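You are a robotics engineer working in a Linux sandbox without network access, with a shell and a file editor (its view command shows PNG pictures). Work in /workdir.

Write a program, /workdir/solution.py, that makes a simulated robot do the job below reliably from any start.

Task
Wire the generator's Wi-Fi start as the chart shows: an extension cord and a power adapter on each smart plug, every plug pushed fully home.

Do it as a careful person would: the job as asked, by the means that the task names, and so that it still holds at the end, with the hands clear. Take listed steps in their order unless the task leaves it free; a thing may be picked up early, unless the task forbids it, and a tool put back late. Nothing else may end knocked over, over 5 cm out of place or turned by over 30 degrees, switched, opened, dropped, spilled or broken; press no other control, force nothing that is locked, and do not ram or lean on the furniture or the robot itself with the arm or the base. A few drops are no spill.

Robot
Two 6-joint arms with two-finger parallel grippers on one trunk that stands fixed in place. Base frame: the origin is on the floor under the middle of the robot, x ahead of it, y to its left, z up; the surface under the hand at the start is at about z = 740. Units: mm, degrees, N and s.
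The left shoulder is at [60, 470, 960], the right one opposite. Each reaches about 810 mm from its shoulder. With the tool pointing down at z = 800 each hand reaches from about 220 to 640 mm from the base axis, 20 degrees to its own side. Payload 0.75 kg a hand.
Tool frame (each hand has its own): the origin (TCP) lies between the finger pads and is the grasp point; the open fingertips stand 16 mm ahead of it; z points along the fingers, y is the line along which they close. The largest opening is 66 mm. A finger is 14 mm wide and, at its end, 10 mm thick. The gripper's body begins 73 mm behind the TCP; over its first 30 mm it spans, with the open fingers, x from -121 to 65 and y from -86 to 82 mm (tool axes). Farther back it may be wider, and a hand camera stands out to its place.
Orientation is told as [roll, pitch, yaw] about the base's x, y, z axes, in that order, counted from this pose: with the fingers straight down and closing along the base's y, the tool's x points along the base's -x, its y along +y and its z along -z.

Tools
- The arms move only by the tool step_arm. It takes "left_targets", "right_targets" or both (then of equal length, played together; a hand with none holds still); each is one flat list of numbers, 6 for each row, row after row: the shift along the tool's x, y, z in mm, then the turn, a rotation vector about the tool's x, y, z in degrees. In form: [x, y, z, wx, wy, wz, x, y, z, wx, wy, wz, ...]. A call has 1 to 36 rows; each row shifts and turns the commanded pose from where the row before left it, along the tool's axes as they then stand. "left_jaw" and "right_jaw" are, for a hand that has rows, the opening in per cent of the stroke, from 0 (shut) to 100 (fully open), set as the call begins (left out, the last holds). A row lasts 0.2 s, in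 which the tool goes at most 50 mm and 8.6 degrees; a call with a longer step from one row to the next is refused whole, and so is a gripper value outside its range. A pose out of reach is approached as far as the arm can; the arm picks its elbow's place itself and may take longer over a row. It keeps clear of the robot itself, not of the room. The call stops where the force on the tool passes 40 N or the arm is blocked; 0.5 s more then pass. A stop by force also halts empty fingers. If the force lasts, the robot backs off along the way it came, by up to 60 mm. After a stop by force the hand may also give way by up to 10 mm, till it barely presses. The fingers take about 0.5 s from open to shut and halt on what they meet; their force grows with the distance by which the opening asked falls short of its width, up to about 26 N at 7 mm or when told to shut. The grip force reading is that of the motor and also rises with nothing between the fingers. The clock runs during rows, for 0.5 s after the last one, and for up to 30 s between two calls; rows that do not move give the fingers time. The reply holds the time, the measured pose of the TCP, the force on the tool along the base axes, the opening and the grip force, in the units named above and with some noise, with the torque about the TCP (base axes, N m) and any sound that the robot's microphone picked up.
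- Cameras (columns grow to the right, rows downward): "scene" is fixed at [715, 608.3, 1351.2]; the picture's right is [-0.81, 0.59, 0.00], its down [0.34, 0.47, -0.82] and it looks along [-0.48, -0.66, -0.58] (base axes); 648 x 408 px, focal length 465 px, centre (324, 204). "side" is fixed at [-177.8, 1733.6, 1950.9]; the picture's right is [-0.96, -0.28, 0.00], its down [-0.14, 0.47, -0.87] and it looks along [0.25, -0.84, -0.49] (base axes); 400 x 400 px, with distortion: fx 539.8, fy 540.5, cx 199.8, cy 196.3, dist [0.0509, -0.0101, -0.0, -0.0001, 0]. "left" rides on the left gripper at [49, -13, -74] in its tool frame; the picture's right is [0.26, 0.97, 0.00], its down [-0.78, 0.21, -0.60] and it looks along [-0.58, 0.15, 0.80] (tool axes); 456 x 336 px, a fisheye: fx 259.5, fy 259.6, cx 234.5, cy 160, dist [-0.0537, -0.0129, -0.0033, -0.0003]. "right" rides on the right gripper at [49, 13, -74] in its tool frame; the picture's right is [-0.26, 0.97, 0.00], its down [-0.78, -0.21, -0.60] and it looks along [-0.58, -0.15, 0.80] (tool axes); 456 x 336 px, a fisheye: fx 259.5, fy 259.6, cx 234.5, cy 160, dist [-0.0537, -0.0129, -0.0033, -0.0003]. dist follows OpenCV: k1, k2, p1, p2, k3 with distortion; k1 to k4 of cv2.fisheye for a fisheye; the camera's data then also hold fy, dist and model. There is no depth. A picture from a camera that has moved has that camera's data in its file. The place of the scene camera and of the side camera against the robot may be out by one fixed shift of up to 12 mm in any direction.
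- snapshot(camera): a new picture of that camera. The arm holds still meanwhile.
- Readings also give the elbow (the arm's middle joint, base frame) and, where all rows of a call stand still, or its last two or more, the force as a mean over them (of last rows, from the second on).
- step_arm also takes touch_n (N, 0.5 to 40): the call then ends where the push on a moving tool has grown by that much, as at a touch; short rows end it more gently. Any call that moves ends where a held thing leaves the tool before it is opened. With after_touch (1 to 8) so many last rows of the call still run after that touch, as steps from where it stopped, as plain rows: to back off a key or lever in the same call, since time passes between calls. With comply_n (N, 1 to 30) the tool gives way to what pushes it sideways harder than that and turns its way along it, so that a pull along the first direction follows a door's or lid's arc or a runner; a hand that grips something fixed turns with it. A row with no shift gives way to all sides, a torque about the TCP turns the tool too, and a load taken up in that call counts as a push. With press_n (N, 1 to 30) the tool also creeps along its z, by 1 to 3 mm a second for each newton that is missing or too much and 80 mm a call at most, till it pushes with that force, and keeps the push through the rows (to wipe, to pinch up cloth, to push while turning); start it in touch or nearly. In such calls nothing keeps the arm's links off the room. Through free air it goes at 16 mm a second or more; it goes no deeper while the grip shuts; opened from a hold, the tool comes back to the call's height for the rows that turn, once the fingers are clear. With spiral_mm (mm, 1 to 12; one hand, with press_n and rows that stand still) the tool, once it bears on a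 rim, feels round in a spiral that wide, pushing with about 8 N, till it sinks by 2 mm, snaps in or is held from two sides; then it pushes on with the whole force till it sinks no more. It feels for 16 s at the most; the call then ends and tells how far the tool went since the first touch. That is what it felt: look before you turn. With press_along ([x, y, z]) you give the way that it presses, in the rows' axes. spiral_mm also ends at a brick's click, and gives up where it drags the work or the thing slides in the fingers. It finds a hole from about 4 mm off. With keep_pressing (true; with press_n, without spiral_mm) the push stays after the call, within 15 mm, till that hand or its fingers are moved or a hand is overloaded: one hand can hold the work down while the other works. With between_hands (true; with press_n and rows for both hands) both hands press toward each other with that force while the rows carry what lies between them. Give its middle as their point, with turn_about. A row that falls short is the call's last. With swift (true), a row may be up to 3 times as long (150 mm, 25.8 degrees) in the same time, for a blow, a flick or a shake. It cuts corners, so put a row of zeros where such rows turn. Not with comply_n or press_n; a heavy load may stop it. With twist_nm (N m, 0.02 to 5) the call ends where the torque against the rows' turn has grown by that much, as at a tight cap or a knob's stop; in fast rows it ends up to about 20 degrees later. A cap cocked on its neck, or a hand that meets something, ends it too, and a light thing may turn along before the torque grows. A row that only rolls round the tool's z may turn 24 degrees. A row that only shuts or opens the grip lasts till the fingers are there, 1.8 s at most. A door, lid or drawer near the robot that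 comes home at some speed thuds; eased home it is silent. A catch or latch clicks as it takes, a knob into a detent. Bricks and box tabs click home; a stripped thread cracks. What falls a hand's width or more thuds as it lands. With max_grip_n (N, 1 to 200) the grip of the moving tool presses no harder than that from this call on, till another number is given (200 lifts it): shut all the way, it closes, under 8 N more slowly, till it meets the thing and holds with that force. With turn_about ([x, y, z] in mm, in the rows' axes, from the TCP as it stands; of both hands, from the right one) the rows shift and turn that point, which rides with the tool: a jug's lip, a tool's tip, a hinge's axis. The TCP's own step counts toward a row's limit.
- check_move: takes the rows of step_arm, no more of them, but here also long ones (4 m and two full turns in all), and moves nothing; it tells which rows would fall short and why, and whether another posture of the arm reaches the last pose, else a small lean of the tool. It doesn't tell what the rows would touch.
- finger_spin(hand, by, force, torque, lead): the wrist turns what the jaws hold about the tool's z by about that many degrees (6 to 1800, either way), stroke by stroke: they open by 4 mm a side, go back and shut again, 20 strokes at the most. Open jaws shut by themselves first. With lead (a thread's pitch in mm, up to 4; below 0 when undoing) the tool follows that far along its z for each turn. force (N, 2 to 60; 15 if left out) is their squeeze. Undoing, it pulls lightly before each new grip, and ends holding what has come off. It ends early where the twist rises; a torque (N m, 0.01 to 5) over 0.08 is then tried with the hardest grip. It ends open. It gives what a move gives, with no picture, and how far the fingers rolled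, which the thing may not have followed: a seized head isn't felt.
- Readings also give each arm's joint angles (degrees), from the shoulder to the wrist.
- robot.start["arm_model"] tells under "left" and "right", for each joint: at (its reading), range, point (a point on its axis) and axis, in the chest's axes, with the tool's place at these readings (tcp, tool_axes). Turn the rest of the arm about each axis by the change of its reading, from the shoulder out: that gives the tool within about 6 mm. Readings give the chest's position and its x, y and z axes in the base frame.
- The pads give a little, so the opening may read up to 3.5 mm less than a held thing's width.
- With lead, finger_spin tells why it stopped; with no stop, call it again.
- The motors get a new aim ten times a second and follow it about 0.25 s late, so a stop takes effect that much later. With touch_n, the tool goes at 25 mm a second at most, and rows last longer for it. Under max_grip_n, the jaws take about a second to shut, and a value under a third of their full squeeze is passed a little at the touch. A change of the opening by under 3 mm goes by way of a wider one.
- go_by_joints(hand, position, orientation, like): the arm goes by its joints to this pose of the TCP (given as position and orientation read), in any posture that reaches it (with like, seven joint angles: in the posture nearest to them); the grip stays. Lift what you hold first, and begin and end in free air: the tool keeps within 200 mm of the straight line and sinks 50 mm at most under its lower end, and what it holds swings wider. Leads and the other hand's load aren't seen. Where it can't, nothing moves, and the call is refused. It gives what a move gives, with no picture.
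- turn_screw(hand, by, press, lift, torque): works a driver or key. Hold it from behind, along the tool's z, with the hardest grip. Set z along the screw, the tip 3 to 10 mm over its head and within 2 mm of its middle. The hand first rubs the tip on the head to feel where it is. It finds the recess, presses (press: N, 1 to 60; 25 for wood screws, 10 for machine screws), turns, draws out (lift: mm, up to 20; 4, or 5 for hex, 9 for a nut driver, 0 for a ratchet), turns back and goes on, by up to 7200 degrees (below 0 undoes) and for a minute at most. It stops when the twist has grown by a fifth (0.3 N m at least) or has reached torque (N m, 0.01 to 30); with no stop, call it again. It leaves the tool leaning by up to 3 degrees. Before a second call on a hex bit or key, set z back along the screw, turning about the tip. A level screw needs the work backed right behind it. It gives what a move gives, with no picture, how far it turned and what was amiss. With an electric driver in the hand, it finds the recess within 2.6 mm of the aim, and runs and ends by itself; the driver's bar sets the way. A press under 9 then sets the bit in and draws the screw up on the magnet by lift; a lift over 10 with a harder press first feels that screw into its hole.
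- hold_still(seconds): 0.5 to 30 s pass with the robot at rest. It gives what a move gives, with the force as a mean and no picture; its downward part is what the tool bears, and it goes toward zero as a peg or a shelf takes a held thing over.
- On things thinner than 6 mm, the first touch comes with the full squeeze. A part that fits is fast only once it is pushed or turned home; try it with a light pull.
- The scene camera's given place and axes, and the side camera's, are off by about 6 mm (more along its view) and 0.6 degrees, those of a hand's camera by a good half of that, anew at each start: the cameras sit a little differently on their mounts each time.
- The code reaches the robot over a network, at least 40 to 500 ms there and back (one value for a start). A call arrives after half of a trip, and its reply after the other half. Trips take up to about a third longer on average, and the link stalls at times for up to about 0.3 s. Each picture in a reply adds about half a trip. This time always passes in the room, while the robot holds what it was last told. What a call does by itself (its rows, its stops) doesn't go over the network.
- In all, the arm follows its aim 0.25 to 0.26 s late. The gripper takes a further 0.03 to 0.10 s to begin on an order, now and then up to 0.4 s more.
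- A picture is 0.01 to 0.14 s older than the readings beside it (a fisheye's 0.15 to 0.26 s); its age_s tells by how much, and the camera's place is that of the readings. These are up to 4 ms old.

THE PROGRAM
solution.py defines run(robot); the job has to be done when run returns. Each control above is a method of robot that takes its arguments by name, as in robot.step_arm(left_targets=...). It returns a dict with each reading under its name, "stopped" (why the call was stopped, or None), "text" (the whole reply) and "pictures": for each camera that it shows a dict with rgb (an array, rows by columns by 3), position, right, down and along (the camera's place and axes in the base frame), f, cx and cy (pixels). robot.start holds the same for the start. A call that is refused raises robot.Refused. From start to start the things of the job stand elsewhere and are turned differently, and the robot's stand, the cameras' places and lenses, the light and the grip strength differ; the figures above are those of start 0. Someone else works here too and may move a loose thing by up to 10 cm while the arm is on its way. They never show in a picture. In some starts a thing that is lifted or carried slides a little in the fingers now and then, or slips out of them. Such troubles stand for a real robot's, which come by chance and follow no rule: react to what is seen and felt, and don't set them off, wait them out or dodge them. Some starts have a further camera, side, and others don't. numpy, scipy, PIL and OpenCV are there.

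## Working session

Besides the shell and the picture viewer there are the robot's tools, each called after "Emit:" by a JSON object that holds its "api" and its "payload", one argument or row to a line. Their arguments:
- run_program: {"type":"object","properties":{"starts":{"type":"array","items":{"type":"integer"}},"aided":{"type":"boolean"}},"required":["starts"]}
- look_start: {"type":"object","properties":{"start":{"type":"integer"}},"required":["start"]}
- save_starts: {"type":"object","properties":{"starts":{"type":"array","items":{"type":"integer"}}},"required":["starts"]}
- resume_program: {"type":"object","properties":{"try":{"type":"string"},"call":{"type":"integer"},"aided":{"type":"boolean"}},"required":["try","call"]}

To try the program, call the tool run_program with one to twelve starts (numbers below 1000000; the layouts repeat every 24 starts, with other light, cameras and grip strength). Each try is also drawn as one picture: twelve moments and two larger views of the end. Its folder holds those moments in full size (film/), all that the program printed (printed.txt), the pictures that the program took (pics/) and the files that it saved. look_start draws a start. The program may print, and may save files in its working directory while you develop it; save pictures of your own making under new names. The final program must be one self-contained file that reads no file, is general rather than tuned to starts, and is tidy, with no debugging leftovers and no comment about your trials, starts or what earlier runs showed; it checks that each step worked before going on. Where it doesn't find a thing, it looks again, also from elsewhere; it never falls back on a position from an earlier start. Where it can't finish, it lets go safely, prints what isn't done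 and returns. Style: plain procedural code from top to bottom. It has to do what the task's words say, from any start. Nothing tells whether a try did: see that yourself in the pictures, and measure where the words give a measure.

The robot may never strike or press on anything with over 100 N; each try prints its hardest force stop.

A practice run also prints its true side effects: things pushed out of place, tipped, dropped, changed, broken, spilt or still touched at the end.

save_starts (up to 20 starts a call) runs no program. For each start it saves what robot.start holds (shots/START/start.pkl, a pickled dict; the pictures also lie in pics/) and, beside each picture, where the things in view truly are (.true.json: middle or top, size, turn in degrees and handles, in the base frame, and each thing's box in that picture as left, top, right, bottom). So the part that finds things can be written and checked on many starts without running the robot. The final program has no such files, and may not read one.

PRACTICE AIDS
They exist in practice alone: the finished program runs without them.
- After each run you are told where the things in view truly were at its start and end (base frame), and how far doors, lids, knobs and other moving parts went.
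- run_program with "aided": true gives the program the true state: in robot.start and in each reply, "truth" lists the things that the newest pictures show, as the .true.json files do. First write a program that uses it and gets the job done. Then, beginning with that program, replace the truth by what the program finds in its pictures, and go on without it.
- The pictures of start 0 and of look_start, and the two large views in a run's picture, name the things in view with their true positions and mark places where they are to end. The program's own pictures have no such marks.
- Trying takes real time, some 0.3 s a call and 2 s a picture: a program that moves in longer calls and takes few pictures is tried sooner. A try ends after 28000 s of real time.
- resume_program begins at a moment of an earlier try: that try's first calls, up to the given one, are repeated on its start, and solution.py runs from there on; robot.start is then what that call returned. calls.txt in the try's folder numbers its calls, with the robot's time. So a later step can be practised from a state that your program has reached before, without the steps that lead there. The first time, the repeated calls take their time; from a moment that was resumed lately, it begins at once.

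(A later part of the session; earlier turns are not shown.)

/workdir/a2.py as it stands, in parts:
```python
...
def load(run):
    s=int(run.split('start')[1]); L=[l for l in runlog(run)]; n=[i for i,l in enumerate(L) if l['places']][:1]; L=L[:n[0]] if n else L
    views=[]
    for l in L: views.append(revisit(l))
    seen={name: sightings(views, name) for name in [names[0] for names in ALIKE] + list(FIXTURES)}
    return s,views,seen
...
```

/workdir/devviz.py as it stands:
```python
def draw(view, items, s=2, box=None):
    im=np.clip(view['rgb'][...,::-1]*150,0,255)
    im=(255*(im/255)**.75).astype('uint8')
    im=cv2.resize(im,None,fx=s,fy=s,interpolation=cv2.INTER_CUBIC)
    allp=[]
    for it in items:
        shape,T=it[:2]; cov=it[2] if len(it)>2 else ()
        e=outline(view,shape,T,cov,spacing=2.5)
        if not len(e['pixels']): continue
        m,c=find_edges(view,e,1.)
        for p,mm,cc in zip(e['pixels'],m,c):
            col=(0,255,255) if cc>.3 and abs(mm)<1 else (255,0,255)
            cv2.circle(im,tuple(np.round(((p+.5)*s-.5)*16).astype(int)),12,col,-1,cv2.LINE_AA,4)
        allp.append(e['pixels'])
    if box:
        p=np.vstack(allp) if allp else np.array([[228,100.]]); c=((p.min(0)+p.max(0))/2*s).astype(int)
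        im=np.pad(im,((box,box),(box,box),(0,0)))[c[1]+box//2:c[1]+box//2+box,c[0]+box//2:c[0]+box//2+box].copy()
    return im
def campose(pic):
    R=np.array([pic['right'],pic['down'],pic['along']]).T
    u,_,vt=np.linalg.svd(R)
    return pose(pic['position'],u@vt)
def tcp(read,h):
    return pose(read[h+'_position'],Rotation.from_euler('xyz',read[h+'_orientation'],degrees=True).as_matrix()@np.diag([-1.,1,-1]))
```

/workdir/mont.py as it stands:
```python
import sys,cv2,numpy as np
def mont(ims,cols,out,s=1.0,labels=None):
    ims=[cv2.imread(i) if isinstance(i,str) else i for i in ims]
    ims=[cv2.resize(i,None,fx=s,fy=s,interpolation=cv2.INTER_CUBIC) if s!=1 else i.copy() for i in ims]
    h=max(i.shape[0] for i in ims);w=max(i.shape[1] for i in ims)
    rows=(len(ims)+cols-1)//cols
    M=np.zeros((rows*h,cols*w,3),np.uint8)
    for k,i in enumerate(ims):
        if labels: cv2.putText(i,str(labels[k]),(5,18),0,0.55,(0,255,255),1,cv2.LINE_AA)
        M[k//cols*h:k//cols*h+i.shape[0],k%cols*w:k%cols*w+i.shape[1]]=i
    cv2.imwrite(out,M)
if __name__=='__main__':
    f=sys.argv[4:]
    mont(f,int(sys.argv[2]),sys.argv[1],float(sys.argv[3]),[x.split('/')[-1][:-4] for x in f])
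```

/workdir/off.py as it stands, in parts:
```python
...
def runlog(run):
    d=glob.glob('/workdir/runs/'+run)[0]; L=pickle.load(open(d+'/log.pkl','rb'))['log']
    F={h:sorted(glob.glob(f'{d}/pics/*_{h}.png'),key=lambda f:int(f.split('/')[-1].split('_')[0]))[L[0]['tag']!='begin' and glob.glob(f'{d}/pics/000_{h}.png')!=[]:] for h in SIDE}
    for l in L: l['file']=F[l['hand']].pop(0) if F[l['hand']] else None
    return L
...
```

```bash
cd /workdir && cat src/f_room.py src/g_look.py
```

```text
# ---------------------------------------------------------------- what is where, and keeping clear of it

PLACES = {}  # each thing's pose
SEATS = {}  # for what is plugged in: its host, and its pose in the host's axes
LOOSE = set()  # what is in its socket, but perhaps not home
RELEASES = {}  # for a plug in a box: the tool's pose and its grasp as it let go
SNAGS = []  # where a fingertip came down on something unseen
PLATFORM = (-200, -600, BENCH), (185, 600, 840)
FIXTURES = {'outlet': 'left', 'relay': 'right'}  # the boxes, and the hand that serves each
TABS = (-22, -86, -40), (4, 86, -32)  # by which a box is screwed down
TETHER = 500  # how far an adapter's lead reaches without strain


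def kind_of(name):
    return name if name in SHAPES else name.split()[-1]


def family(name):
    """'cord', 'smart plug', 'adapter', 'barrel' or the name of a fixture."""
    kind = kind_of(name)
    return 'smart plug' if 'smart' in kind else 'cord' if ' ' in kind else kind


def members(name):
    """A thing and what is plugged into it, each with its pose in the thing's axes."""
    return [(name, np.eye(4))] + [(other, T) for other, (host, T) in SEATS.items() if host == name]


def note_place(name, T):
    for other, inside in members(name):
        PLACES[other] = T @ inside


def tethered(name, T):
    """Whether a thing can lie at T without straining the lead of an adapter."""
    return all(length(carry(T @ inside, (-47, 0, 0)) - PLACES[other.replace('adapter', 'barrel')][:3, 3]) < TETHER
               for other, inside in members(name) if family(other) == 'adapter')


def shape_of(name):
    """A thing's shape with what is plugged into it."""
    shape = SHAPES[kind_of(name)]
    if len(members(name)) == 1:
        return shape
    solids = [(carry(T, solid), mix) for other, T in members(name)
              for solid, mix in SHAPES[kind_of(other)]['solids'] if len(solid) > 4 or other == name]
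    hosts = members(name) if family(name) == 'smart plug' else members(name)[:1]
    return {**shape, 'solids': solids,
            'spots': [(tuple(carry(T, point).round(1)), material, sign) for other, T in hosts
                      for point, material, sign in SHAPES[kind_of(other)]['spots'] if sign > 0 and material != 'bench']}


def brick(low, high, count=(2, 2, 2)):
    return np.stack(np.meshgrid(*map(np.linspace, low, high, count)), -1).reshape(-1, 3)


@cache
def bounds(kind):
    """The corners of a simple solid around a kind of thing."""
    solids = [solid for solid, mix in SHAPES[kind]['solids'] if mix]
    return brick(np.vstack(solids).min(0), np.vstack(solids).max(0)) if solids else SHAPES[kind]['solids'][0][0]


def walls(points):
    """Twelve planes that bound a solid with up to eight corners."""
    return np.resize(ConvexHull(points).equations, (12, 4))


HAND_BLOCKS = [(np.eye(4), (-26, -86, -104), (26, 86, -73), (4, 14, 3)),
               (np.eye(4), (-33, -33, -235), (33, 33, -104), (3, 3, 7)),
               (pose((-88, 0, -114), (0, 27, 0)), (-30, -31, -29), (30, 31, 29), (7, 7, 6)),
               (pose((54, 0, -79)), (-24, -25, -12), (14, 25, 12), (4, 5, 3))]


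def finger_points(opening):
    return np.array([(x * (7 + (16 - z) / 3), side * (opening / 2 + y * (10 - min(z, 0) * .42)), z)
                     for z in range(16, -62, -6) for x in np.linspace(-1, 1, 7) for y in (0, .5, 1) for side in (-1, 1)
                     if y == 1 or abs(x) == 1])


@cache
def hand_points(opening):
    """Points all over the hand, in the tool's axes."""
    return np.vstack([finger_points(opening)] + [carry(T, brick(*block)) for T, *block in HAND_BLOCKS])


def load_points(name):
    """Points all over a thing and what is plugged into it, in its own axes."""
    return np.vstack([carry(T, brick(bounds(kind_of(other))[0], bounds(kind_of(other))[-1], (5, 4, 3)))
                      for other, T in members(name)])


def laden_points(hand):
    """Points all over a hand and what it holds, in the tool's axes."""
    arm = ARMS[hand]
    points = hand_points(round(opening_now(hand)))
    return np.vstack([points, carry(arm['grasp'], load_points(arm['holds']))]) if arm['holds'] else points


def obstacles(without=(), hands=(), shrink=0):
    """The things that lie about, except the named ones, and the given hands, as bounding planes.
    Loose things may be shrunk, and cords left out, to let the fingers nudge them aside."""
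    skipped = [other for name in [*without, *(arm['holds'] for arm in ARMS.values())] if name
               for other, _ in members(name)]
    room = [walls(carry(T, bounds(kind_of(name)))) + (0, 0, 0, shrink * (' ' in name and name not in SEATS))
            for name, T in PLACES.items() if name not in skipped]
    room += [walls(brick(*PLATFORM))] + [walls(carry(PLACES[box], brick(*TABS))) for box in FIXTURES if box in PLACES]
    if not shrink:
        room += [walls(brick(point - 4, point + 4)) for point in SNAGS]
        room += [walls(carry(T, brick((-170, -3, -8), (-50, 3, -2)))) for name, T in PLACES.items()
                 if family(name) == 'cord' and name not in skipped and T[2, 3] < BENCH + 25]
    for hand in hands:
        fingers_and_load = laden_points(hand)[laden_points(hand)[:, 2] > -65]
        blocks = [carry(T, brick(low, high)) for T, low, high, _ in HAND_BLOCKS]
        room += [walls(carry(tool_now(hand), points))
                 for points in blocks + [brick(fingers_and_load.min(0), fingers_and_load.max(0))]]
    return np.reshape(room, (-1, 12, 4))


def clearance(points, room):
    """The least distance from the points to the obstacles; below zero inside one."""
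    if not len(room):
        return np.inf
    return float((room.reshape(-1, 4) @ np.c_[points, np.ones(len(points))].T).reshape(len(room), 12, -1).max(1).min())


def ease(hand, poses, points, room, floor=3):
    """How freely a hand takes all these poses: 1 with room to spare, below 0 not at all."""
    joints = [solve(hand, T) for T in poses]
    result = min(1, min(map(slack, joints)) / 12, 3 - np.ptp(joints, axis=0).max() / 20)
    floor = np.where(points[:, 2] < -65, max(floor, 2), floor)
    for T in poses:
        if result > 0:
            placed = carry(T, points)
            result = min(result, (clearance(placed, room) - 2) / 10, ((placed[:, 2] - floor).min() - BENCH) * 10)
    return result


def travel(hand, goal, pace=35, **options):
    """Goes to a tool pose up, over and down, as low as keeps clear of everything."""
    room, points, start = obstacles(hands=[OTHER[hand]]), laden_points(hand), tool_now(hand)
    routes = []
    for rise in (0, 30, 60, 100, 150):
        top = min(start[2, 3], goal[2, 3]) + rise
        first, last = (raised(T, max(0, top - T[2, 3])) for T in (start, goal))
        over = [solve(hand, first), solve(hand, last)]
        path = divide(hand, over, 20)
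        gaps = [min(clearance(placed, room), placed[:, 2].min() - BENCH)
                for placed in (carry(forward(hand, q), points) for q in path)]
        if rise == 0 or min(map(slack, over)) > -8:
            routes.append((min(min(gaps), 22) - rise / 25,
                           line(hand, start, first)[:int(top - start[2, 3] > 1) * 99] + over[1:]
                           + line(hand, last, goal)[:int(top - goal[2, 3] > 1) * 99]))
    follow(hand, max(routes, key=lambda route: route[0])[1], pace, **options)


# ---------------------------------------------------------------- looking

ALIKE = [('green smart plug',), ('red smart plug',), ('green socket', 'green plug'), ('orange socket', 'orange plug'),
         ('START adapter', 'STOP adapter'), ('START barrel', 'STOP barrel')]
MOUNTS = {'left': pose((48.55, -12.87, -73.9), (-31.147, -23.986, 72.427)),
          'right': pose((48.55, 12.87, -73.9), (-25.684, -33.359, 100.793))}
BIAS_SPREAD = np.array([.7, .7, .7, 2, 2, 2])


def find_mount(hand, picture):
    """Where the camera truly sits on the hand, from the fingertips in its picture."""
    view, shape, given = develop(picture), fingers(STROKE), inverse(MOUNTS[hand])
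    fits = [fit(view, shape, T, (4, 4, 4, .3, .3, .3), prior=given)
            for T in [given] + search(view, shape, [given], 25)]
    return inverse(max(fits, key=lambda found: found['match'])['T'])


def place_camera(view):
    arm = ARMS[view['hand']]
    view['tool'] = forward(view['hand'], view['joints'] + arm['bias'])
    view['camera'] = view['tool'] @ arm['mount']
    view['maps'] = {}


def look(hand, picture=None):
    """A view from a hand's camera, with what the two hands hide in it."""
    view = develop(picture or listen(ROBOT['robot'].snapshot(camera=hand))['pictures'][hand])
    view.update(hand=hand, joints=read_joints(hand))
    place_camera(view)
    other = inverse(view['camera']) @ tool_now(OTHER[hand])
    body = {'solids': [(carry(T, brick(low, high)), None) for T, low, high, _ in HAND_BLOCKS]}
    view['covering'] = (covers(fingers(opening_now(hand)), inverse(ARMS[hand]['mount']))
                        + covers(fingers(opening_now(OTHER[hand])), other) + covers(body, other))
    pixels = np.dstack(np.indices(view['blank'].shape)[::-1])
    view['masked'] = view['blank'] | hidden(rays(view, pixels), view['covering'], .015)
    return view


def look_at(hand, point, direction, distance):
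    """Takes a view of a point from as steeply above as the arm can, leaning about the given way."""
    room, points = obstacles(hands=[OTHER[hand]]), hand_points(STROKE)
    for swing, tilt in sorted(product((0, 25, -25, 50, -50, 90, -90), (25, 10, -5, -20)),
                              key=lambda choice: abs(choice[0]) / 40 - choice[1] / 15):
        T = leaning((0, 0, 0), direction + swing, tilt)
        T = pose(point - carry(T @ MOUNTS[hand], np.multiply((0, -.17, .985), distance))) @ T
        if ease(hand, [T, raised(T, -25)], points, room) > .7:
            travel(hand, T, **jaw(hand, STROKE))
            return look(hand)
    return None


def park(hand):
    T = leaning((330, 330 * SIDE[hand], 930), -90 * SIDE[hand], 35)
    if length(offset(inverse(T) @ tool_now(hand))) > 25:
        travel(hand, T, **jaw(hand, STROKE))


def sightings(views, name):
    """Everything that the views show of this thing's kind."""
    shape = shape_of(name)
    if family(name) == 'cord':
        shape = SHAPES[name.replace('plug', 'socket')]
    expected = [PLACES[other] for names in ALIKE if name in names for other in names if other in PLACES]
    return [found for view in views for found in detect(view, shape, family(name) == 'cord', expected)
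            if family(name) != 'cord' or not mated(found)]


def plausible(name, found, within):
    """Whether a sighting lies at about the right height, and not on the chart."""
    shape = SHAPES[kind_of(name)]
    centre = middle(shape, seen_pose(found))
    height = seen_pose(found)[2, 3] - BENCH - shape['rest']
    if name in FIXTURES:
        return abs(height) < within and centre[1] * SIDE[FIXTURES[name]] > 80
    on_chart = centre[0] > 650
    if 'chart' in PLACES:
        x, y, _ = carry(inverse(PLACES['chart']), centre)
        on_chart = x > 5 and abs(y) < 225
    return -within < height < within + 30 and not on_chart


def assign(names, seen, least):
    """Gives the best distinct sightings to the loose ones among things that look alike; returns those it placed."""
    shape = SHAPES[kind_of(names[0])]
    held = [arm['holds'] for arm in ARMS.values()]
    loose = [name for name in names if name not in SEATS and name not in held]
    taken = [middle(shape, PLACES[name]) for name in names if name not in loose]
    chosen = []
    for found in sorted(seen, key=lambda found: -found['quality']):
        centre = middle(shape, seen_pose(found))
        if (found['quality'] > least and plausible(names[0], found, 10) and len(chosen) < len(loose)
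                and all(length(centre - other) > 20 for other in taken)):
            taken.append(centre)
            chosen.append(found)

    def cost(name, found):
        way = min(length(seen_pose(found)[:3, 3] - PLACES[name][:3, 3]), 150) if name in PLACES else 0
        return way + (100 * prong_match(found) * (1 if 'socket' in name else -1) if family(name) == 'cord' else 0)

    order = min(permutations(loose, len(chosen)), key=lambda order: sum(map(cost, order, chosen)))
    pairs = [(name, found) for name, found in zip(order, chosen) if family(name) != 'cord' or cost(name, found) < 135]
    for name, found in pairs:
        note_place(name, grounded(shape, found))
    return [name for name, _ in pairs]


def calibrate_arms(marks):
    """Finds the joints' biases under which all sightings of each flat thing agree and lie level on the bench."""
    names = sorted({name for name, _ in marks})
    starts = {name: seen_pose(found) for name, found in sorted(marks, key=lambda mark: mark[1]['quality'])}
    views = {id(found['view']): found['view'] for _, found in marks}
    noise = np.diag([1, 1, 2, .5, .5, .5])
    weights = [np.linalg.cholesky(np.linalg.inv(np.linalg.inv(found['H'] + 1e-4 * np.eye(6)) + noise)).T
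               for _, found in marks]

    def misses(values):
        biases = dict(zip(SIDE, values[:12].reshape(2, 6)))
        cameras = {key: forward(view['hand'], view['joints'] + biases[view['hand']]) @ ARMS[view['hand']]['mount']
                   for key, view in views.items()}
        lying = {name: pose((x, y, BENCH + SHAPES[kind_of(name)]['rest']), (0, 0, yaw))
                 for name, (x, y, yaw) in zip(names, values[12:].reshape(-1, 3))}
        return np.concatenate([values[:12] / np.tile(BIAS_SPREAD, 2)] + [
            weight @ offset(inverse(cameras[id(found['view'])] @ found['T']) @ lying[name])
            for weight, (name, found) in zip(weights, marks)])

    values = np.concatenate([ARMS[hand]['bias'] for hand in SIDE]
                            + [(*starts[name][:2, 3], heading(starts[name])) for name in names])
    for loss in ('soft_l1', 'cauchy'):
        values = least_squares(misses, values, loss=loss, max_nfev=15).x
    for hand, bias in zip(SIDE, values[:12].reshape(2, 6)):
        ARMS[hand]['bias'] = bias


def find_chart(views):
    yaws = np.arange(-40, 41, 2)
    scores = sum(tally(view, SHAPES['chart'], yaws) for view in views)
    k, i, j = np.unravel_index(np.argmax(scores), scores.shape)
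    PLACES['chart'] = pose((*GRID[i, j], BENCH), (0, 0, yaws[k]))


def interpret(views, seen):
    """Calibrates the arms on what the survey saw and places everything; tells whether all was found."""
    PLACES.clear()
    marks = [(name, found) for name in ('outlet', 'relay', 'green smart plug', 'red smart plug')
             for view in views for found in sorted(seen[name], key=lambda found: -found['quality'])
             if found['view'] is view and found['quality'] > .5 and plausible(name, found, 25)]
    for _ in range(2):
        calibrate_arms(list({(name, id(found['view'])): (name, found) for name, found in marks[::-1]}.values()))
        for view in views:
            place_camera(view)
        PLACES.clear()
        find_chart(views)
        marks = []
        for names in ALIKE + [(name,) for name in FIXTURES]:
            marks += [(name, found) for name in assign(names, seen[names[0]], .55) if family(name) != 'cord'
                      for found in sorted(seen[names[0]], key=lambda found: -found['quality'])
                      if found['quality'] > .5 and length(offset(inverse(PLACES[name]) @ seen_pose(found))) < 20]
    return len(PLACES) == 13


def pair_leads():
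    """Each adapter lies side by side with its own barrel plug; the nearer pair is taken for START."""
    adapters = sorted((PLACES['START adapter'], PLACES['STOP adapter']), key=lambda T: T[0, 3])
    barrels = min(permutations((PLACES['START barrel'], PLACES['STOP barrel'])), key=lambda order: sum(
        np.sqrt(length(offset(inverse(a) @ b) - (0, -64, -9, 0, 0, 0))) for a, b in zip(adapters, order)))
    for label, adapter_pose, barrel_pose in zip(('START', 'STOP'), adapters, barrels):
        PLACES[label + ' adapter'], PLACES[label + ' barrel'] = adapter_pose, barrel_pose


def survey(views):
    """Looks over the bench with both hands, again from other sides while anything is missing."""
    spots_to_see = {'left': [(380, 140, -90), (550, 200, 180), (480, 0, -100), (400, 60, 190)],
                    'right': [(360, -220, 90), (550, -290, 180), (520, -160, 100), (480, -20, 100)]}
    seen = {name: sightings(views, name) for name in [names[0] for names in ALIKE] + list(FIXTURES)}
    for swing, distance in ((0, 270), (-35, 220), (30, 300)):
        for hand in SIDE:
            for x, y, direction in spots_to_see[hand]:
                view = look_at(hand, np.array((x, y, BENCH + 20)), direction + swing * SIDE[hand], distance)
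                if view:
                    views.append(view)
                    for name in seen:
                        seen[name] += sightings([view], name)
                    view['maps'].clear()
            park(hand)
        if interpret(views, seen):
            pair_leads()
            for box in FIXTURES:
                PLACES[box] = pose((*PLACES[box][:2, 3], BENCH + SHAPES[box]['rest']), (0, 0, heading(PLACES[box])))
            return True
    return False


def glance(hand, name, point, swing=0, distance=200):
    """Looks at a point and notes all that lies there; tells whether the named thing was among it."""
    view = look_at(hand, point, (swing - 90) * SIDE[hand], distance)
    return name in [other for names in ALIKE if view and any(other not in SEATS for other in names)
                    for other in assign(names, sightings([view], names[0]), .58 if name in names else .66)]


def find(hand, name):
    """Looks for a thing where it was last seen, then round about."""
    last = middle(SHAPES[kind_of(name)], PLACES[name])
    near = [((0, 0), 0, 200), ((0, 0), -50, 270), ((-60, 70), 0, 250), ((-60, -70), 0, 250), ((70, 0), -90, 250)]
    trips = [(hand, last + (*shift, 0), swing, distance) for shift, swing, distance in near]
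    trips += [(looker, np.array((x, y * SIDE[looker], BENCH)), 0, 280) for looker in (hand, OTHER[hand])
              if not ARMS[looker]['holds'] for x in (320, 500) for y in (0, 170, 340)]
    for looker, point, swing, distance in trips:
        if looker != hand:
            park(hand)
        seen = glance(looker, name, point, swing, distance)
        if looker != hand:
            park(looker)
        if seen:
            return
    raise Trouble(f'the {name} is nowhere to be seen')


def begin(robot):
    ROBOT.update(robot=robot, reply=robot.start)
    for record in (PLACES, SEATS, LOOSE, RELEASES, HEARD):
        record.clear()
    for hand in SIDE:
        ARMS[hand] = {'aim': read_joints(hand), 'bias': np.zeros(6), 'holds': None, 'grasp': None, 'lead': USUAL_LEAD,
                      'mount': find_mount(hand, robot.start['pictures'][hand])}
    return [look(hand, robot.start['pictures'][hand]) for hand in SIDE]
```

```bash
cd /workdir && cat hook.py t.py t2.py sm.sh tr.sh tips.sh show.py off.py ed.py; ls runs | tail -5; ls runs/031*
```

```text
# ================= development hook
import pickle, time, sys, traceback
np.set_printoptions(precision=1, suppress=True, linewidth=200)
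DEV = {'call': 0, 'depth': 0, 'log': [], 'quiet': 0, 'out': open('trace.txt', 'w', buffering=1), 't0': time.time(), 'states': {}}
def note(*a): print('%4d %5.0f' % (DEV['call'], ROBOT['reply']['time'] if ROBOT else 0), ' ' * DEV['depth'], *a, file=DEV['out'])
class Spy:
    def __init__(s, r): s.r, s.start, s.Refused = r, r.start, r.Refused
    def snapshot(s, **k):
        r = s.r.snapshot(**k); DEV['call'] += 1; DEV['truth'] = r.get('truth'); return r
    def step_arm(s, **k):
        r = s.r.step_arm(**k); DEV['call'] += 1
        extra = [l for l in r['text'].split('\n') if not l.startswith(('time', 'left_', 'right_', 'chest', 'left joints', 'right joints', 'truth', 'stops so far'))]
        if extra: note('TEXT', extra)
        if DEV.get('loud'):
            ROBOT['reply'] = r
            note('   ', *[f"{h[0]} p{tool_now(h)[:3,3]} F{np.array(r[h+'_force'])} o{r[h+'_opening']}" for h in SIDE if h + '_targets' in k])
        return r
def brief(v):
    if isinstance(v, (dict, list)): return ''
    if isinstance(v, Grasp): return 'G(%s f%d s%d t%d)' % (v.point, v.facing, v.swing, v.tilt)
    if isinstance(v, np.ndarray) and v.shape == (4, 4): return '%s/%.0f' % (v[:3, 3].round(), heading(v))
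    return str(v) if isinstance(v, (str, int, bool, float, np.ndarray)) else '.'
def traced(name, loud=False, after=None):
    f = globals()[name]
    def g(*a, **k):
        note(name, *map(brief, a)); DEV['depth'] += 1; was = DEV.get('loud'); DEV['loud'] = loud or was
        try:
            r = f(*a, **k)
            if after: after(r, *a)
            return r
        except Trouble as t:
            if not hasattr(t, 'told'): note('TROUBLE', t); t.told = True
            raise
        finally: DEV['depth'] -= 1; DEV['loud'] = was
    globals()[name] = g
def plain_arms(): return pickle.loads(pickle.dumps({h: {**a, 'hold': tuple(a.get('hold') or ())} for h, a in ARMS.items()}))
def overlay(view, shape, T, cov):
    e = outline(view, shape, T, cov, spacing=2.5)
    if len(e['pixels']):
        m, c = find_edges(view, e, 1.); view['entry']['dots'].append((np.float32(e['pixels']), (c > .3) & (abs(m) < 1)))
_look, _refine, _fit_pair, _detect = look, refine, fit_pair, detect
def look(hand, picture=None):
    view = _look(hand, picture); f = sys._getframe(1)
    tag = f.f_back.f_code.co_name if f.f_code.co_name[0] == '<' else f.f_code.co_name
    view['entry'] = {'call': DEV['call'], 'hand': hand, 'tag': tag, 'dots': [], 'joints': view['joints'], 'camera': view['camera'], 'truth': DEV.get('truth'),
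                     'arms': plain_arms(), 'reply': {k: v for k, v in ROBOT['reply'].items() if k not in ('pictures', 'truth', 'arm_model')}, 'places': dict(PLACES), 'seats': dict(SEATS)}
    DEV['log'].append(view['entry']); return view
def detect(view, shape, *r):
    DEV['quiet'] += 1; R = _detect(view, shape, *r); DEV['quiet'] -= 1
    for f in R: overlay(view, shape, f['T'], view['covering'])
    return R
def refine(view, shape, guess, *a, **k):
    f = _refine(view, shape, guess, *a, **k)
    if not DEV['quiet']:
        if view['entry']['tag'] != 'measure': overlay(view, shape, f['T'], view['covering'])
        note('fit m%.2f sh%.2f' % (f['match'], f['share']), 'd', offset(inverse(guess) @ seen_pose(f)))
    return f
def fit_pair(views, shapes, poses, priors, spreads, *a):
    P, m = _fit_pair(views, shapes, poses, priors, spreads, *a)
    for k, v in enumerate(views):
        own = P[k + 1]; oth = own @ (inverse(P[0]) if k else P[0])
        overlay(v, shapes[k], own, v['covering'] + (covers(shapes[1 - k], oth) if len(views) > 1 else [])); overlay(v, shapes[1 - k], oth, v['covering'] + covers(shapes[k], own))
        v['entry']['pair'] = (poses, priors, P)
    note('pair', np.round(m, 2).tolist(), 'dX', offset(inverse(priors[0]) @ P[0]), 'slip', *[offset(inverse(a) @ b) for a, b in zip(priors[1:], P[1:])])
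    return P, m
_measure = measure
def measure(hand, host, link, *a):
    link = _measure(hand, host, link, *a); home = anchor(host) @ link @ DEV['seat']
    note('tips', prong_tips(hand, home), 'ang', angles(inverse(home) @ held_pose(hand)))
    return link
_insert = insert
def insert(hand, host, seat):
    DEV['seat'] = seat; return _insert(hand, host, seat)
def checkpoint(*a):
    DEV['states'][DEV['call']] = pickle.dumps((PLACES, SEATS, plain_arms())); note('checkpoint')
def restore(robot, folder, call):
    D = pickle.load(open(f'/workdir/runs/{folder}/log.pkl', 'rb'))
    P, S, A = pickle.loads(D['states'][call]) if call in D['states'] else [(l['places'], l['seats'], l['arms']) for l in D['log'] if l['call'] == call][0]
    for a in A.values(): a['hold'] = a['hold'] and Grasp(*a['hold'])
    PLACES.update(P); SEATS.update(S); ARMS.update(A); DEV['call'] = call
    ROBOT.update(robot=robot, reply=robot.start)
for n in ('recover', 'find', 'fetch', 'make_way', 'hand_over', 'put_down', 'let_go', 'park', 'lay_down', 'sight', 'enter', 'within_reach', 'stand_by'): traced(n)
for n in ('plug_into_box', 'join', 'pick', 'insert'): traced(n, after=checkpoint)
traced('push', True); traced('check_plug')
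traced('survey', after=lambda r, *a: (note(r, ARMS['left']['bias'], ARMS['right']['bias'], *[f'{n} {brief(T)}' for n, T in PLACES.items()]), checkpoint()))
traced('take', after=lambda r, h, *a: note('opening', opening_now(h)))
traced('glance'); traced('meeting', after=lambda r, *a: note('meet', brief(r[1]), brief(r[2])))
traced('check_grasp', after=lambda r, h, *a: note('pads', carry(inverse(ARMS[h]['grasp']), (0, 0, 8)), 'lean %.0f' % np.degrees(np.arcsin(ARMS[h]['grasp'][2, 0]))))
_run_up = run_up
def run_up(hand, T, *d):
    _run_up(hand, T, *d); note('run_up miss', offset(inverse(T) @ tool_now(hand)))
_grip, _onward = grip, onward
def onward(hand, T): DEV['goal'] = T; return _onward(hand, T)
def grip(hand, opening):
    if opening == 0: note('before shutting: miss (base)', tool_now(hand)[:3, 3] - DEV['goal'][:3, 3], 'F', np.array(ROBOT['reply'][hand + '_force']))
    _grip(hand, opening)
def developing(f):
    def g(robot):
        try: f(Spy(robot))
        except Exception: print(traceback.format_exc()[-900:])
        finally:
            note('end: real %.0f s, cpu %.0f s, mem %d' % (time.time() - DEV['t0'], time.process_time(), __import__('resource').getrusage(0).ru_maxrss / 1000))
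            pickle.dump({'log': DEV['log'], 'states': DEV['states']}, open('log.pkl', 'wb'))
    return g
ROUNDS = 2
run = developing(run)
def run(robot):
    restore(robot, '029_start35', 463)
    for x in FIXTURES: PLACES[x]=pose((*PLACES[x][:2, 3], BENCH + SHAPES[x]['rest']), (0, 0, heading(PLACES[x])))
    seat = DEV['seat'] = pose((0, SOCKET_GAP, 0), turn((0, 0, 180)) @ turn((0, 90, 0)))
    link = measure('left', 'outlet', PLACES['outlet'], True)
    push_home('left', 'outlet', seat, link)
    leave_in_box('left', 'outlet', seat)
    plug_into_box('green plug', 'outlet', 'START')
    print(LOOSE)
    check_plug('orange plug')
    recover()
run = developing(run)
#!/bin/bash
# summary of a run's traces
for d in /workdir/runs/$1_start*; do echo "== $(basename $d) $(tail -1 $d/trace.txt | sed 's/  */ /g') | $(grep -c 'heard: snap' $d/trace.txt) snaps | $(tail -1 $d/printed.txt | cut -c1-120)"; grep "TROUBLE\|heard: pop\|heard: thud" $d/trace.txt | sed 's/  */ /g; s/TROUBLE //' | cut -d' ' -f2,4- | cut -c1-80 | head -${2:-8}; done
#!/bin/bash
# tr.sh RUN FROM TO
awk -v a=$2 -v b=$3 '$1>=a && $1<=b' /workdir/runs/$1/trace.txt | grep -v "checkpoint\| sight \|within_reach\|check_grasp" | sed 's/  */ /g; s/\[ /[/g; s/ \]/]/g; s/-0\. /0 /g; s/\. / /g' | cut -d' ' -f2,4- | cut -c1-${4:-150}
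#!/bin/bash
# tips.sh RUN FROM TO : compact entry history
/workdir/tr.sh $1 $2 $3 200 | grep "pads\|tips\|TROUBLE\|insert\|take\|opening\|run_up\|heard" | sed 's/ run_up miss.*/ R/; s/ ang.*//; s/ tips//' | tr '\n' ';' | sed 's/[0-9]* R;/R /g'; echo
import sys,pickle,glob,cv2,numpy as np
from mont import mont
# show.py RUN calls|tags [scale] [cols] [crop x0 y0 x1 y1]
d=glob.glob('/workdir/runs/'+sys.argv[1])[0]; L=pickle.load(open(d+'/log.pkl','rb'))['log']
sel=eval(sys.argv[2]); s=float(sys.argv[3]) if len(sys.argv)>3 else 1.
box=eval(sys.argv[4]) if len(sys.argv)>4 else (0,0,456,336); dots=len(sys.argv)<6
ims=[];lab=[]
F={h:sorted(glob.glob(f'{d}/pics/*_{h}.png'),key=lambda f:int(f.split('/')[-1].split('_')[0]))[L[0]['tag']!='begin' and glob.glob(f'{d}/pics/000_{h}.png')!=[]:] for h in ('left','right')}
for l in L:
    f=[F[l['hand']].pop(0)] if F[l['hand']] else []
    if l['call'] in sel or l['tag'] in sel:
        if not f: continue
        im=(255*(cv2.imread(f[0])/255)**.8).astype('uint8'); im=cv2.resize(im,None,fx=s,fy=s,interpolation=cv2.INTER_CUBIC)
        for P,good in l['dots']*dots:
            for p,g in zip(P,good): cv2.circle(im,tuple(np.round(((p+.5)*s-.5)*16).astype(int)),10 if s<2 else 14,(0,255,255) if g else (255,0,255),-1,cv2.LINE_AA,4)
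        x0,y0,x1,y1=[int(v*s) for v in box]; ims.append(im[y0:y1,x0:x1].copy()); lab.append(f"{l['call']} {l['hand'][0]} {l['tag']}")
mont(ims,min(len(ims),int(1850/ims[0].shape[1])),'/workdir/v/a.png',1,lab)
import pickle,json,glob,time,sys,types
exec(''.join(open(f).read() for f in sorted(glob.glob('/workdir/src/*.py'))))
exec(open('/workdir/devviz.py').read())
from mont import mont
np.set_printoptions(precision=2, suppress=True, linewidth=170)
NAME={'short orange cord socket':'orange socket','short orange cord plug':'orange plug','short green cord socket':'green socket','short green cord plug':'green plug','power adapter':'adapter','barrel plug':'barrel','green taped smart plug':'green smart plug','red taped smart plug':'red smart plug'}
def truth_pose(t):
    n=t['name']; c=np.array(t['centre'],float)
    if 'smart' in n: return pose(c,(0,0,t['yaw']-90))@pose((10.9,-5.1,0))
    d=10.5 if 'barrel' in n else 15.8 if 'adapter' in n else 25.8 if 'socket' in n else 18.2
    return pose(c,(0,0,t['yaw']+90))@pose((d,0,0))
def truths(s):
    TR={}
    for k in (s%24,s%24+24):
        for f in glob.glob(f'/workdir/shots/{k}/pics/*.true.json') if k==s or s>39 else []:
            for t in json.load(open(f))['things']: TR[t['name'],tuple(t['centre'])]=t
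    return list(TR.values())
def fake(s):
    return begin(types.SimpleNamespace(start=pickle.load(open(f'/workdir/shots/{s}/start.pkl','rb'))))
def errors(s):
    out={}
    for n,W in PLACES.items():
        C=[truth_pose(t) for t in truths(s) if NAME.get(t['name'])==kind_of(n)]
        if C: T=min(C,key=lambda T:length(T[:3,3]-W[:3,3])); out[n]=np.r_[W[:3,3]-T[:3,3],wrap(heading(W)-heading(T))].round(1)
    return out
def layouts(): return {**pickle.load(open('/workdir/lay0.pkl','rb')),**pickle.load(open('/workdir/lay1.pkl','rb'))}
def topview(P,sc=.42,extra=()):
    im=np.full((int(620*sc),int(1050*sc),3),235,np.uint8); px=lambda p:np.int32(np.c_[(500-p[:,1])*sc,(800-p[:,0])*sc])
    for n,T in P.items():
        col=(0,140,255) if 'orange' in n else (0,0,255) if 'red' in n else (0,140,0) if 'green' in n else (0,0,0) if ' ' in n else (150,150,150)
        for sol,m in SHAPES[kind_of(n)]['solids']: cv2.fillConvexPoly(im,cv2.convexHull(px(carry(T,sol))),col)
    for pts,col in extra:
        for p in px(pts): cv2.circle(im,tuple(p),1,col,-1)
    cv2.rectangle(im,(0,0),im.shape[1::-1],(0,0,0)); return im
def runlog(run):
    d=glob.glob('/workdir/runs/'+run)[0]; L=pickle.load(open(d+'/log.pkl','rb'))['log']
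    F={h:sorted(glob.glob(f'{d}/pics/*_{h}.png'),key=lambda f:int(f.split('/')[-1].split('_')[0]))[L[0]['tag']!='begin' and glob.glob(f'{d}/pics/000_{h}.png')!=[]:] for h in SIDE}
    for l in L: l['file']=F[l['hand']].pop(0) if F[l['hand']] else None
    return L
def picture(l):
    p=json.load(open(l['file'][:-3]+'json')); p['rgb']=cv2.imread(l['file'])[...,::-1]; return p
def revisit(l,arms=True):
    ROBOT['reply']=l['reply']
    if arms:
        ARMS.update(pickle.loads(pickle.dumps(l['arms']))); PLACES.clear(); PLACES.update(l['places']); SEATS.clear(); SEATS.update(l['seats'])
        for a in ARMS.values(): a['hold']=a['hold'] and Grasp(*a['hold'])
    return look(l['hand'],picture(l))
def edit(name,*pairs):
    p='/workdir/'+name if '.' in name else __import__('glob').glob(f'/workdir/src/{name}_*.py')[0]; s=open(p).read()
    for a,b in zip(pairs[::2],pairs[1::2]):
        assert s.count(a)==1,(p,s.count(a),a); s=s.replace(a,b)
    open(p,'w').write(s)
031_start40
031_start41
031_start45
031_start55
031_start59
runs/031_start34:
calls.txt
film
film.png
log.pkl
pics
printed.txt
solution.py
trace.txt

runs/031_start38:
calls.txt
film
film.png
log.pkl
pics
printed.txt
solution.py
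trace.txt

runs/031_start39:
calls.txt
film
film.png
log.pkl
pics
printed.txt
solution.py
trace.txt

runs/031_start40:
calls.txt
film
film.png
log.pkl
pics
printed.txt
solution.py
trace.txt

runs/031_start41:
calls.txt
film
film.png
log.pkl
pics
printed.txt
solution.py
trace.txt

runs/031_start45:
calls.txt
film
film.png
log.pkl
pics
printed.txt
solution.py
trace.txt

runs/031_start55:
calls.txt
film
film.png
log.pkl
pics
printed.txt
solution.py
trace.txt

runs/031_start59:
calls.txt
film
film.png
log.pkl
pics
printed.txt
solution.py
trace.txt
```

```bash
cd /workdir && ./tr.sh 031_start34 280 430 130 | grep -v "run_up\|fit m\|pair\| tips\| l p\| r p" | head -90
```

```text
280 insert right red smart plug [-37 0 0.]/0
281 pads [-15.7 0.1 -0.] lean 35
282 pads [-20.3 4.8 -0.9] lean -35
285 enter right red smart plug [-37 0 0.]/0 [-16 -4 -4.]/-180
303 push right red smart plug [-37 0 0.]/0 [-17 -4 -4.]/-180 30
308 TEXT ['heard: snap']
309 let_go right
311 park right
312 lay_down left
312 put_down left [481 -17 756.]/87
314 let_go left
316 join orange socket 0 red smart plug [0 0 0.]/180
316 park right
316 find left orange socket
316 glance left orange socket [478.7 163 750.5] 0 200
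318 fetch orange socket  0 left
318 park right
318 take left orange socket G((-14, 0) f180 s0 t0) False
325 before shutting: miss (base) [0.4 0.6 0.4] F [-5 3.6 3.1]
327 opening 25.3
327 put_down left [527 114 750.]/-19
329 let_go left
331 find left orange socket
331 glance left orange socket [515 116.2 750.9] 0 200
333 park left
334 pick right red smart plug
334 find right red smart plug
334 glance right red smart plug [478.8 -36.3 756.8] 0 200
336 take right red smart plug G((-18.5, 5.1) f0 s0 t35) True
344 before shutting: miss (base) [2.2 -1.5 -0.6] F [-1.8 -2.1 -0.7]
346 opening 61.4
347 pads [-17.7 5.1 -2.4] lean 34
347 stand_by [507 121 759.]/-32
348 pick left orange socket 0
348 find left orange socket
348 glance left orange socket [512.7 117.1 750.5] 0 200
350 take left orange socket G((-14, 0) f0 s0 t29) True
356 before shutting: miss (base) [-2.7 1.9 0.] F [-3.1 3 3.7]
358 opening 26.0
359 pads [-18.2 0.1 1.6] lean 30
359 meeting orange socket [0 0 0.]/180
359 meet [461 53 799.]/-78 [473 -30 794.]/104
363 insert right orange socket [0 0 0.]/180
364 pads [-17.8 5 -2.4] lean 34
365 pads [-18.3 0.2 1.6] lean 30
368 enter right orange socket [0 0 0.]/180 [15 1 19.]/1
408 push right orange socket [0 0 0.]/180 [15 0 19.]/1 30
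413 TEXT ['heard: snap']
414 let_go left
416 glance left orange plug [542.7 179.9 750.]
418 park left
419 lay_down right
419 put_down right [489 9 756.]/86
421 let_go right
423 plug_into_box orange plug outlet STOP
423 park right
424 pick left orange plug
424 find left orange plug
424 glance left orange plug [562.6 165.4 750.5] 0 200
426 fetch orange plug  0 left
426 park right
426 take left orange plug G((-40, 0) f0 s0 t24) False
```

View /workdir/runs/031_start34/film.png

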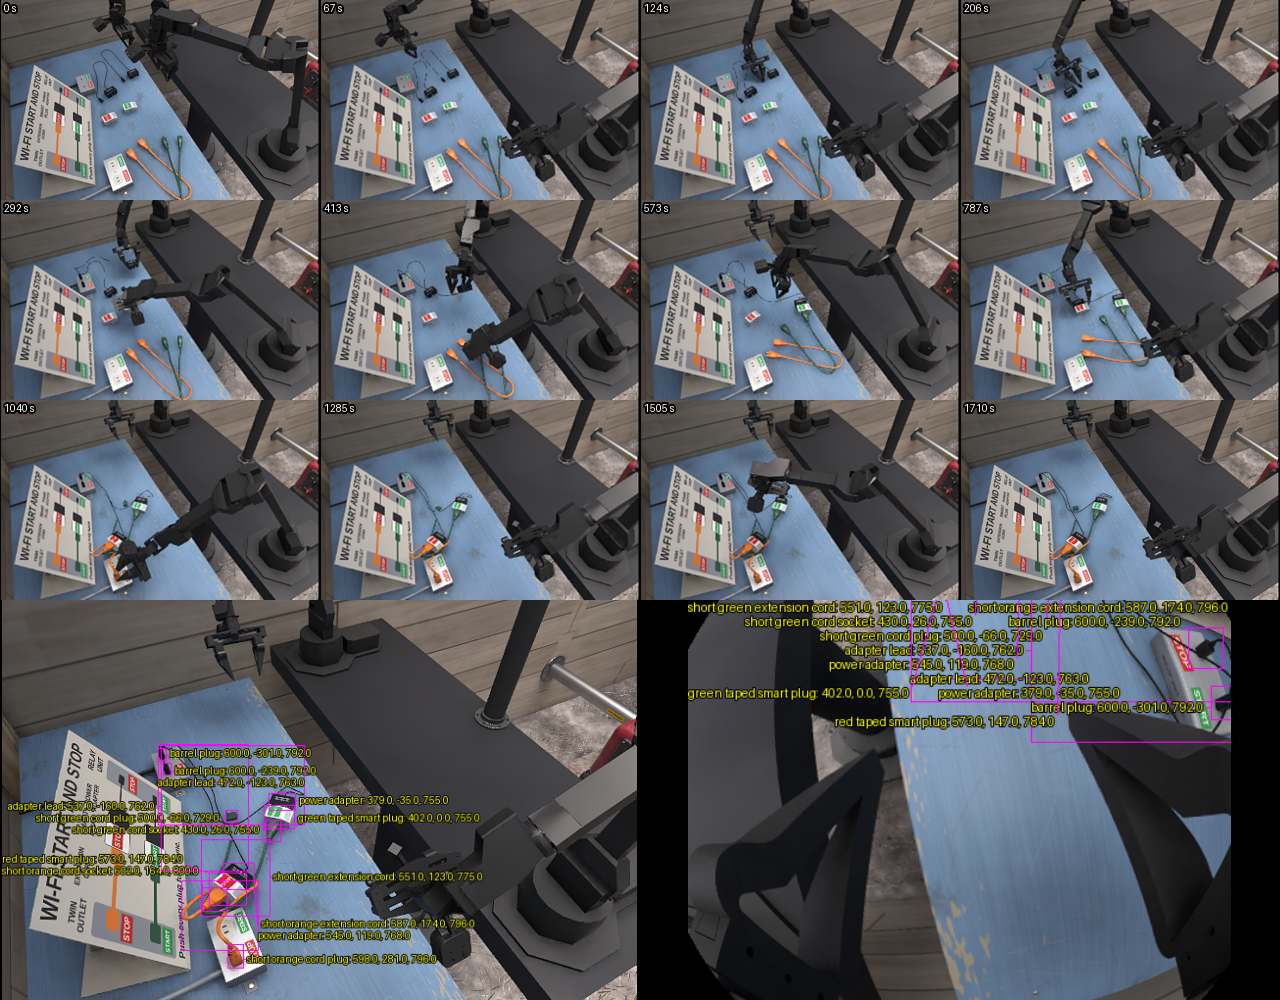

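```bash
cd /workdir && python3 show.py 031_start34 '[317,319,332,349,351,359,365,417,425,427]' 0.8 '(0,0,456,336)' nodots; cat runs/031_start34/calls.txt | sed -n '355,366p;413,428p' | cut -c1-200
```

```text
355 821.7 s snapshot
356 824.0 s step_arm
357 825.8 s step_arm
358 827.8 s step_arm
359 827.9 s snapshot
360 836.9 s step_arm
361 841.1 s step_arm
362 842.9 s step_arm
363 845.8 s step_arm
364 845.9 s snapshot
365 846.5 s snapshot
366 848.4 s step_arm
413 918.7 s step_arm
414 922.4 s step_arm
415 924.1 s step_arm
416 926.4 s step_arm
417 929.5 s step_arm
418 929.6 s snapshot
419 935.7 s step_arm
420 938.5 s step_arm
421 940.3 s step_arm
422 942.7 s step_arm
423 945.1 s step_arm
424 948.7 s step_arm
425 951.9 s step_arm
426 952.0 s snapshot
427 963.2 s step_arm
428 964.2 s step_arm
```

View /workdir/v/a.png

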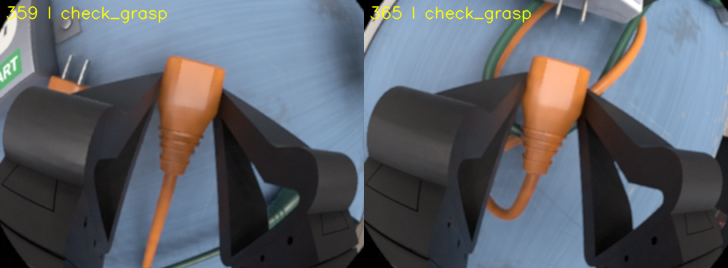

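```bash
cd /workdir && cat > s30.py <<'E'
exec(open('off.py').read())
run=sys.argv[1]; a,b=int(sys.argv[2]),int(sys.argv[3])
for l in runlog(run):
    if a<=l['call']<=b: print(l['call'],l['hand'],l['tag'],l['joints'].round())
E
python3 s30.py 031_start34 346 366; sed -n 1,60p s16.py
```

```text
347 right check_grasp [ 38.  49. -16.  40.  42. 104.]
350 left look_at [ -30.   43.  -23.  -24.   60. -108.]
353 left sight [-40.  37.   2.  13.  19. 163.]
355 left sight [-40.  41.   1.  14.  17. 162.]
359 left check_grasp [-40.  40.   0.  10.  20. 166.]
364 right check_grasp [ 37.  54. -29.  38.  56.  96.]
365 left check_grasp [ -41.   43.   -9.  -30.   36. -119.]
exec(open('off.py').read())
L=layouts(); fake(0)
TOOL={}; row=[]
PARK={h:leaning((330, 330 * SIDE[h], 930), -90 * SIDE[h], 35) for h in SIDE}
def tool_now(h): return TOOL[h]
def opening_now(h): return ARMS[h]['hold'].width if ARMS[h]['holds'] else 66
def travel(h,T,*a,**k): TOOL[h]=T
def find(*a): pass
def glance(*a,**k): pass
def relax(*a): pass
def check_grasp(*a): pass
def insert(hand,host,seat): TOOL[hand]=backed_off(hand,anchor(host)@next((ARMS[h]['grasp'] for h in holders(host)),PLACES[host])@seat,0)
def take(h,n,g,working):
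    TOOL[h]=grasp_pose(n,PLACES[n],g); ARMS[h].update(holds=n,grasp=inverse(grasp_pose(n,PLACES[n],g._replace(swing=0)))@PLACES[n],hold=g._replace(swing=0))
    if not working: row.append('fetch %s %s'%(h[0],n))
    elif grasp_ease(h,n,PLACES[n],g,obstacles([n]))<=0: row.append('nudge '+n)
def put_down(h,T):
    n=ARMS[h]['holds']; d=length(T[:2,3]-PLACES[n][:2,3])
    if d>50: row.append('(%s by %d)'%(n,d))
    note_place(n,T); ARMS[h]['holds']=None
def let_go(h): ARMS[h]['holds']=None
_m=meeting
def meeting(host,seat):
    r=_m(host,seat); T=r[1]@ARMS['left']['grasp']; d=T[:3,3]-PLACES[host][:3,3]
    if 'socket' in host and (length(d[:2])>70 or d[2]>65): row.append('meet %s %s'%(host,d.round()))
    return r
ims=[]
for s in eval(sys.argv[1]):
    t0=time.time()
    PLACES.clear(); SEATS.clear(); PLACES.update(L[s][0]); PLACES.setdefault('outlet',pose((0,522,.7))@PLACES['relay']); row.clear(); TOOL.update(PARK)
    for a in ARMS.values(): a['holds']=None
    a=topview(PLACES,.3)
    jobs = {f'{label} barrel': (plug_into_box, f'{label} barrel', 'relay', label) for label in ('START', 'STOP')}
    chains = [('START', 'green', 'green smart plug'), ('STOP', 'orange', 'red smart plug')]
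    for label, colour, smart in chains:
        jobs[f'{label} adapter'] = (join, smart, 180, f'{label} adapter', pose((-37.1, 0, 0)))
        jobs[f'{colour} socket'] = (join, f'{colour} socket', 0, smart, pose(rotation=(0, 0, 180)))
    for label, colour, _ in chains[::-1]:
        jobs[f'{colour} plug'] = (plug_into_box, f'{colour} plug', 'outlet', label)
    for n,(j,*r) in jobs.items():
        try: j(*r)
        except Trouble as t:
            row.append('**%s**'%t)
            for x in ARMS.values(): x['holds']=None
        TOOL.update(PARK)
    print(s,'%.0fs'%(time.time()-t0),'; '.join(row).replace(' smart plug','S').replace('orange','or'),flush=True)
    ims.append(np.vstack([a,topview(PLACES,.3)]))
pickle.dump(ims,open('/tmp/ims%s.pkl'%sys.argv[2],'wb'))
```

```bash
cd /workdir && cat > s31.py <<'E'
exec(open('off.py').read())
for d in sorted(glob.glob('runs/%s_start*'%sys.argv[1])):
    L=pickle.load(open(d+'/log.pkl','rb'))['log']; last={}
    print(d)
    for l in L:
        if l['tag']=='check_grasp':
            h=l['hand']; n=l['arms'][h]['holds']; q=l['joints']
            if h in last and last[h][0]==n and abs(q-last[h][1])[3:].max()>float(sys.argv[2]): print('  ',l['call'],h,n,last[h][1][3:].round(),q[3:].round())
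            last[h]=n,q
E
python3 s31.py 031 70; python3 s31.py 029 100
```

```text
runs/031_start34
   30 right START barrel [53. 43. 60.] [-94.  34. 126.]
   75 right STOP barrel [42. 57. 61.] [-82.  39. 117.]
   176 right green smart plug [52. 32. 92.] [ -86.   20. -137.]
   365 left orange socket [ 10.  20. 166.] [ -30.   36. -119.]
   457 left orange plug [45. 51. 67.] [ 122.   27. -139.]
runs/031_start38
   30 right START barrel [89. 26. 50.] [-91.  35. 123.]
   58 right STOP barrel [ 43.  39. 102.] [-80.  41. 114.]
   663 left orange plug [ -34.   42. -105.] [ 123.   27. -140.]
runs/031_start39
   30 right START barrel [56. 43. 65.] [-89.  36. 121.]
   82 right STOP barrel [35. 76. 51.] [-79.  41. 112.]
   455 left green plug [-43.  40. -94.] [  94.   27. -118.]
   605 left orange plug [ 11.  14. 163.] [ 129.   29. -151.]
runs/031_start40
   43 right START barrel [71. 26. 75.] [-89.  36. 122.]
   94 right STOP barrel [40. 53. 74.] [-83.  42. 117.]
   626 left orange plug [-41.  62. -73.] [ 112.   25. -130.]
   671 left green plug [ -35.   37. -104.] [ 103.   29. -124.]
runs/031_start41
   32 right START barrel [45. 49. 58.] [-96.  37. 121.]
   284 right STOP barrel [24. 70. 51.] [-117.   33.  132.]
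   592 left orange plug [ -28.   36. -132.] [ 115.   22. -134.]
   626 left green plug [ -46.   27. -106.] [ 100.   27. -123.]
runs/031_start45
   32 right START barrel [57. 42. 51.] [  92.   35. -125.]
   60 right STOP barrel [52. 25. 98.] [-92.  36. 123.]
   411 left orange plug [-49.  35. -99.] [ 111.   25. -127.]
runs/031_start55
   30 right START barrel [88. 33. 42.] [  96.   45. -129.]
   71 right STOP barrel [84. 28. 60.] [-82.  48. 132.]
   389 left orange plug [ -26.   40. -139.] [ 100.   34. -134.]
   435 left green plug [  9.  18. 163.] [  88.   38. -125.]
runs/031_start59
   30 right START barrel [32. 68. 62.] [ 102.   42. -136.]
   74 right STOP barrel [42. 57. 44.] [-91.  37. 119.]
   510 left orange plug [ -5.  85. -20.] [ 112.   29. -137.]
   567 left green plug [ -20.   22. -151.] [  88.   30. -116.]
runs/029_start31
   30 right START barrel [89. 33. 41.] [  96.   46. -129.]
   56 right STOP barrel [43. 51. 83.] [-112.   44.  149.]
   368 left orange plug [ -32.   61. -110.] [ 112.   47. -144.]
   390 left orange plug [ 112.   47. -144.] [26. 57. 68.]
   392 left orange plug [26. 57. 68.] [ 103.   41. -133.]
   524 left green plug [ -29.   23. -139.] [  97.   46. -130.]
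   584 left green plug [  97.   46. -130.] [30. 73. 72.]
   586 left green plug [30. 73. 72.] [  91.   46. -125.]
   669 left orange plug [-28.  93. -43.] [ 104.   42. -135.]
   788 left orange plug [ 104.   42. -135.] [ -6.  64. -14.]
   790 left orange plug [ -6.  64. -14.] [ 105.   45. -132.]
   871 left orange plug [ 105.   45. -132.] [ 2. 88.  9.]
   873 left orange plug [ 2. 88.  9.] [ 113.   45. -145.]
runs/029_start32
   34 right START barrel [67. 35. 57.] [  84.   44. -119.]
   64 right STOP barrel [ 30.  54. 121.] [-91.  44. 130.]
   407 left orange plug [-44.  40. -98.] [ 117.   21. -136.]
   445 left green plug [-133.   17.  -25.] [  86.   23. -107.]
runs/029_start33
   30 right START barrel [91. 30. 39.] [  78.   55. -129.]
   54 right STOP barrel [39. 62. 91.] [-88.  51. 136.]
   71 right STOP barrel [-88.  51. 136.] [ 7. 91.  8.]
   73 right STOP barrel [ 7. 91.  8.] [-90.  53. 138.]
   535 left orange plug [ -18.   19. -158.] [ 111.   45. -143.]
   685 left green plug [110.  30.  31.] [  90.   43. -124.]
runs/029_start35
   42 right START barrel [38. 64. 62.] [  99.   39. -134.]
   78 right STOP barrel [39. 63. 37.] [-90.  37. 117.]
   368 left orange socket [ 51.  21. 107.] [ -32.   21. -135.]
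   451 left orange plug [ -8.  89. -20.] [ 104.   27. -129.]
   629 left green plug [ -10.   26. -164.] [ 100.   35. -126.]
runs/029_start36
   32 right START barrel [106.  27.  36.] [  85.   46. -125.]
   77 right STOP barrel [33. 63. 59.] [-95.  48. 133.]
   368 left orange plug [ -54.   24. -109.] [ 120.   33. -148.]
   441 left green plug [-142.   20.  -27.] [  74.   26. -105.]
runs/029_start37
   30 right START barrel [72. 30. 64.] [  85.   45. -119.]
   58 right STOP barrel [ 34.  58. 104.] [-92.  45. 130.]
   515 left orange plug [-45.  54. -84.] [ 122.   28. -142.]
   577 left orange plug [ 122.   28. -142.] [-42.  49. -86.]
   579 left orange plug [-42.  49. -86.] [ 117.   26. -135.]
   642 left green plug [-122.   25.  -33.] [ 67.  26. -88.]
   715 right STOP barrel [-35.  70. -74.] [-83.  42. 120.]
```

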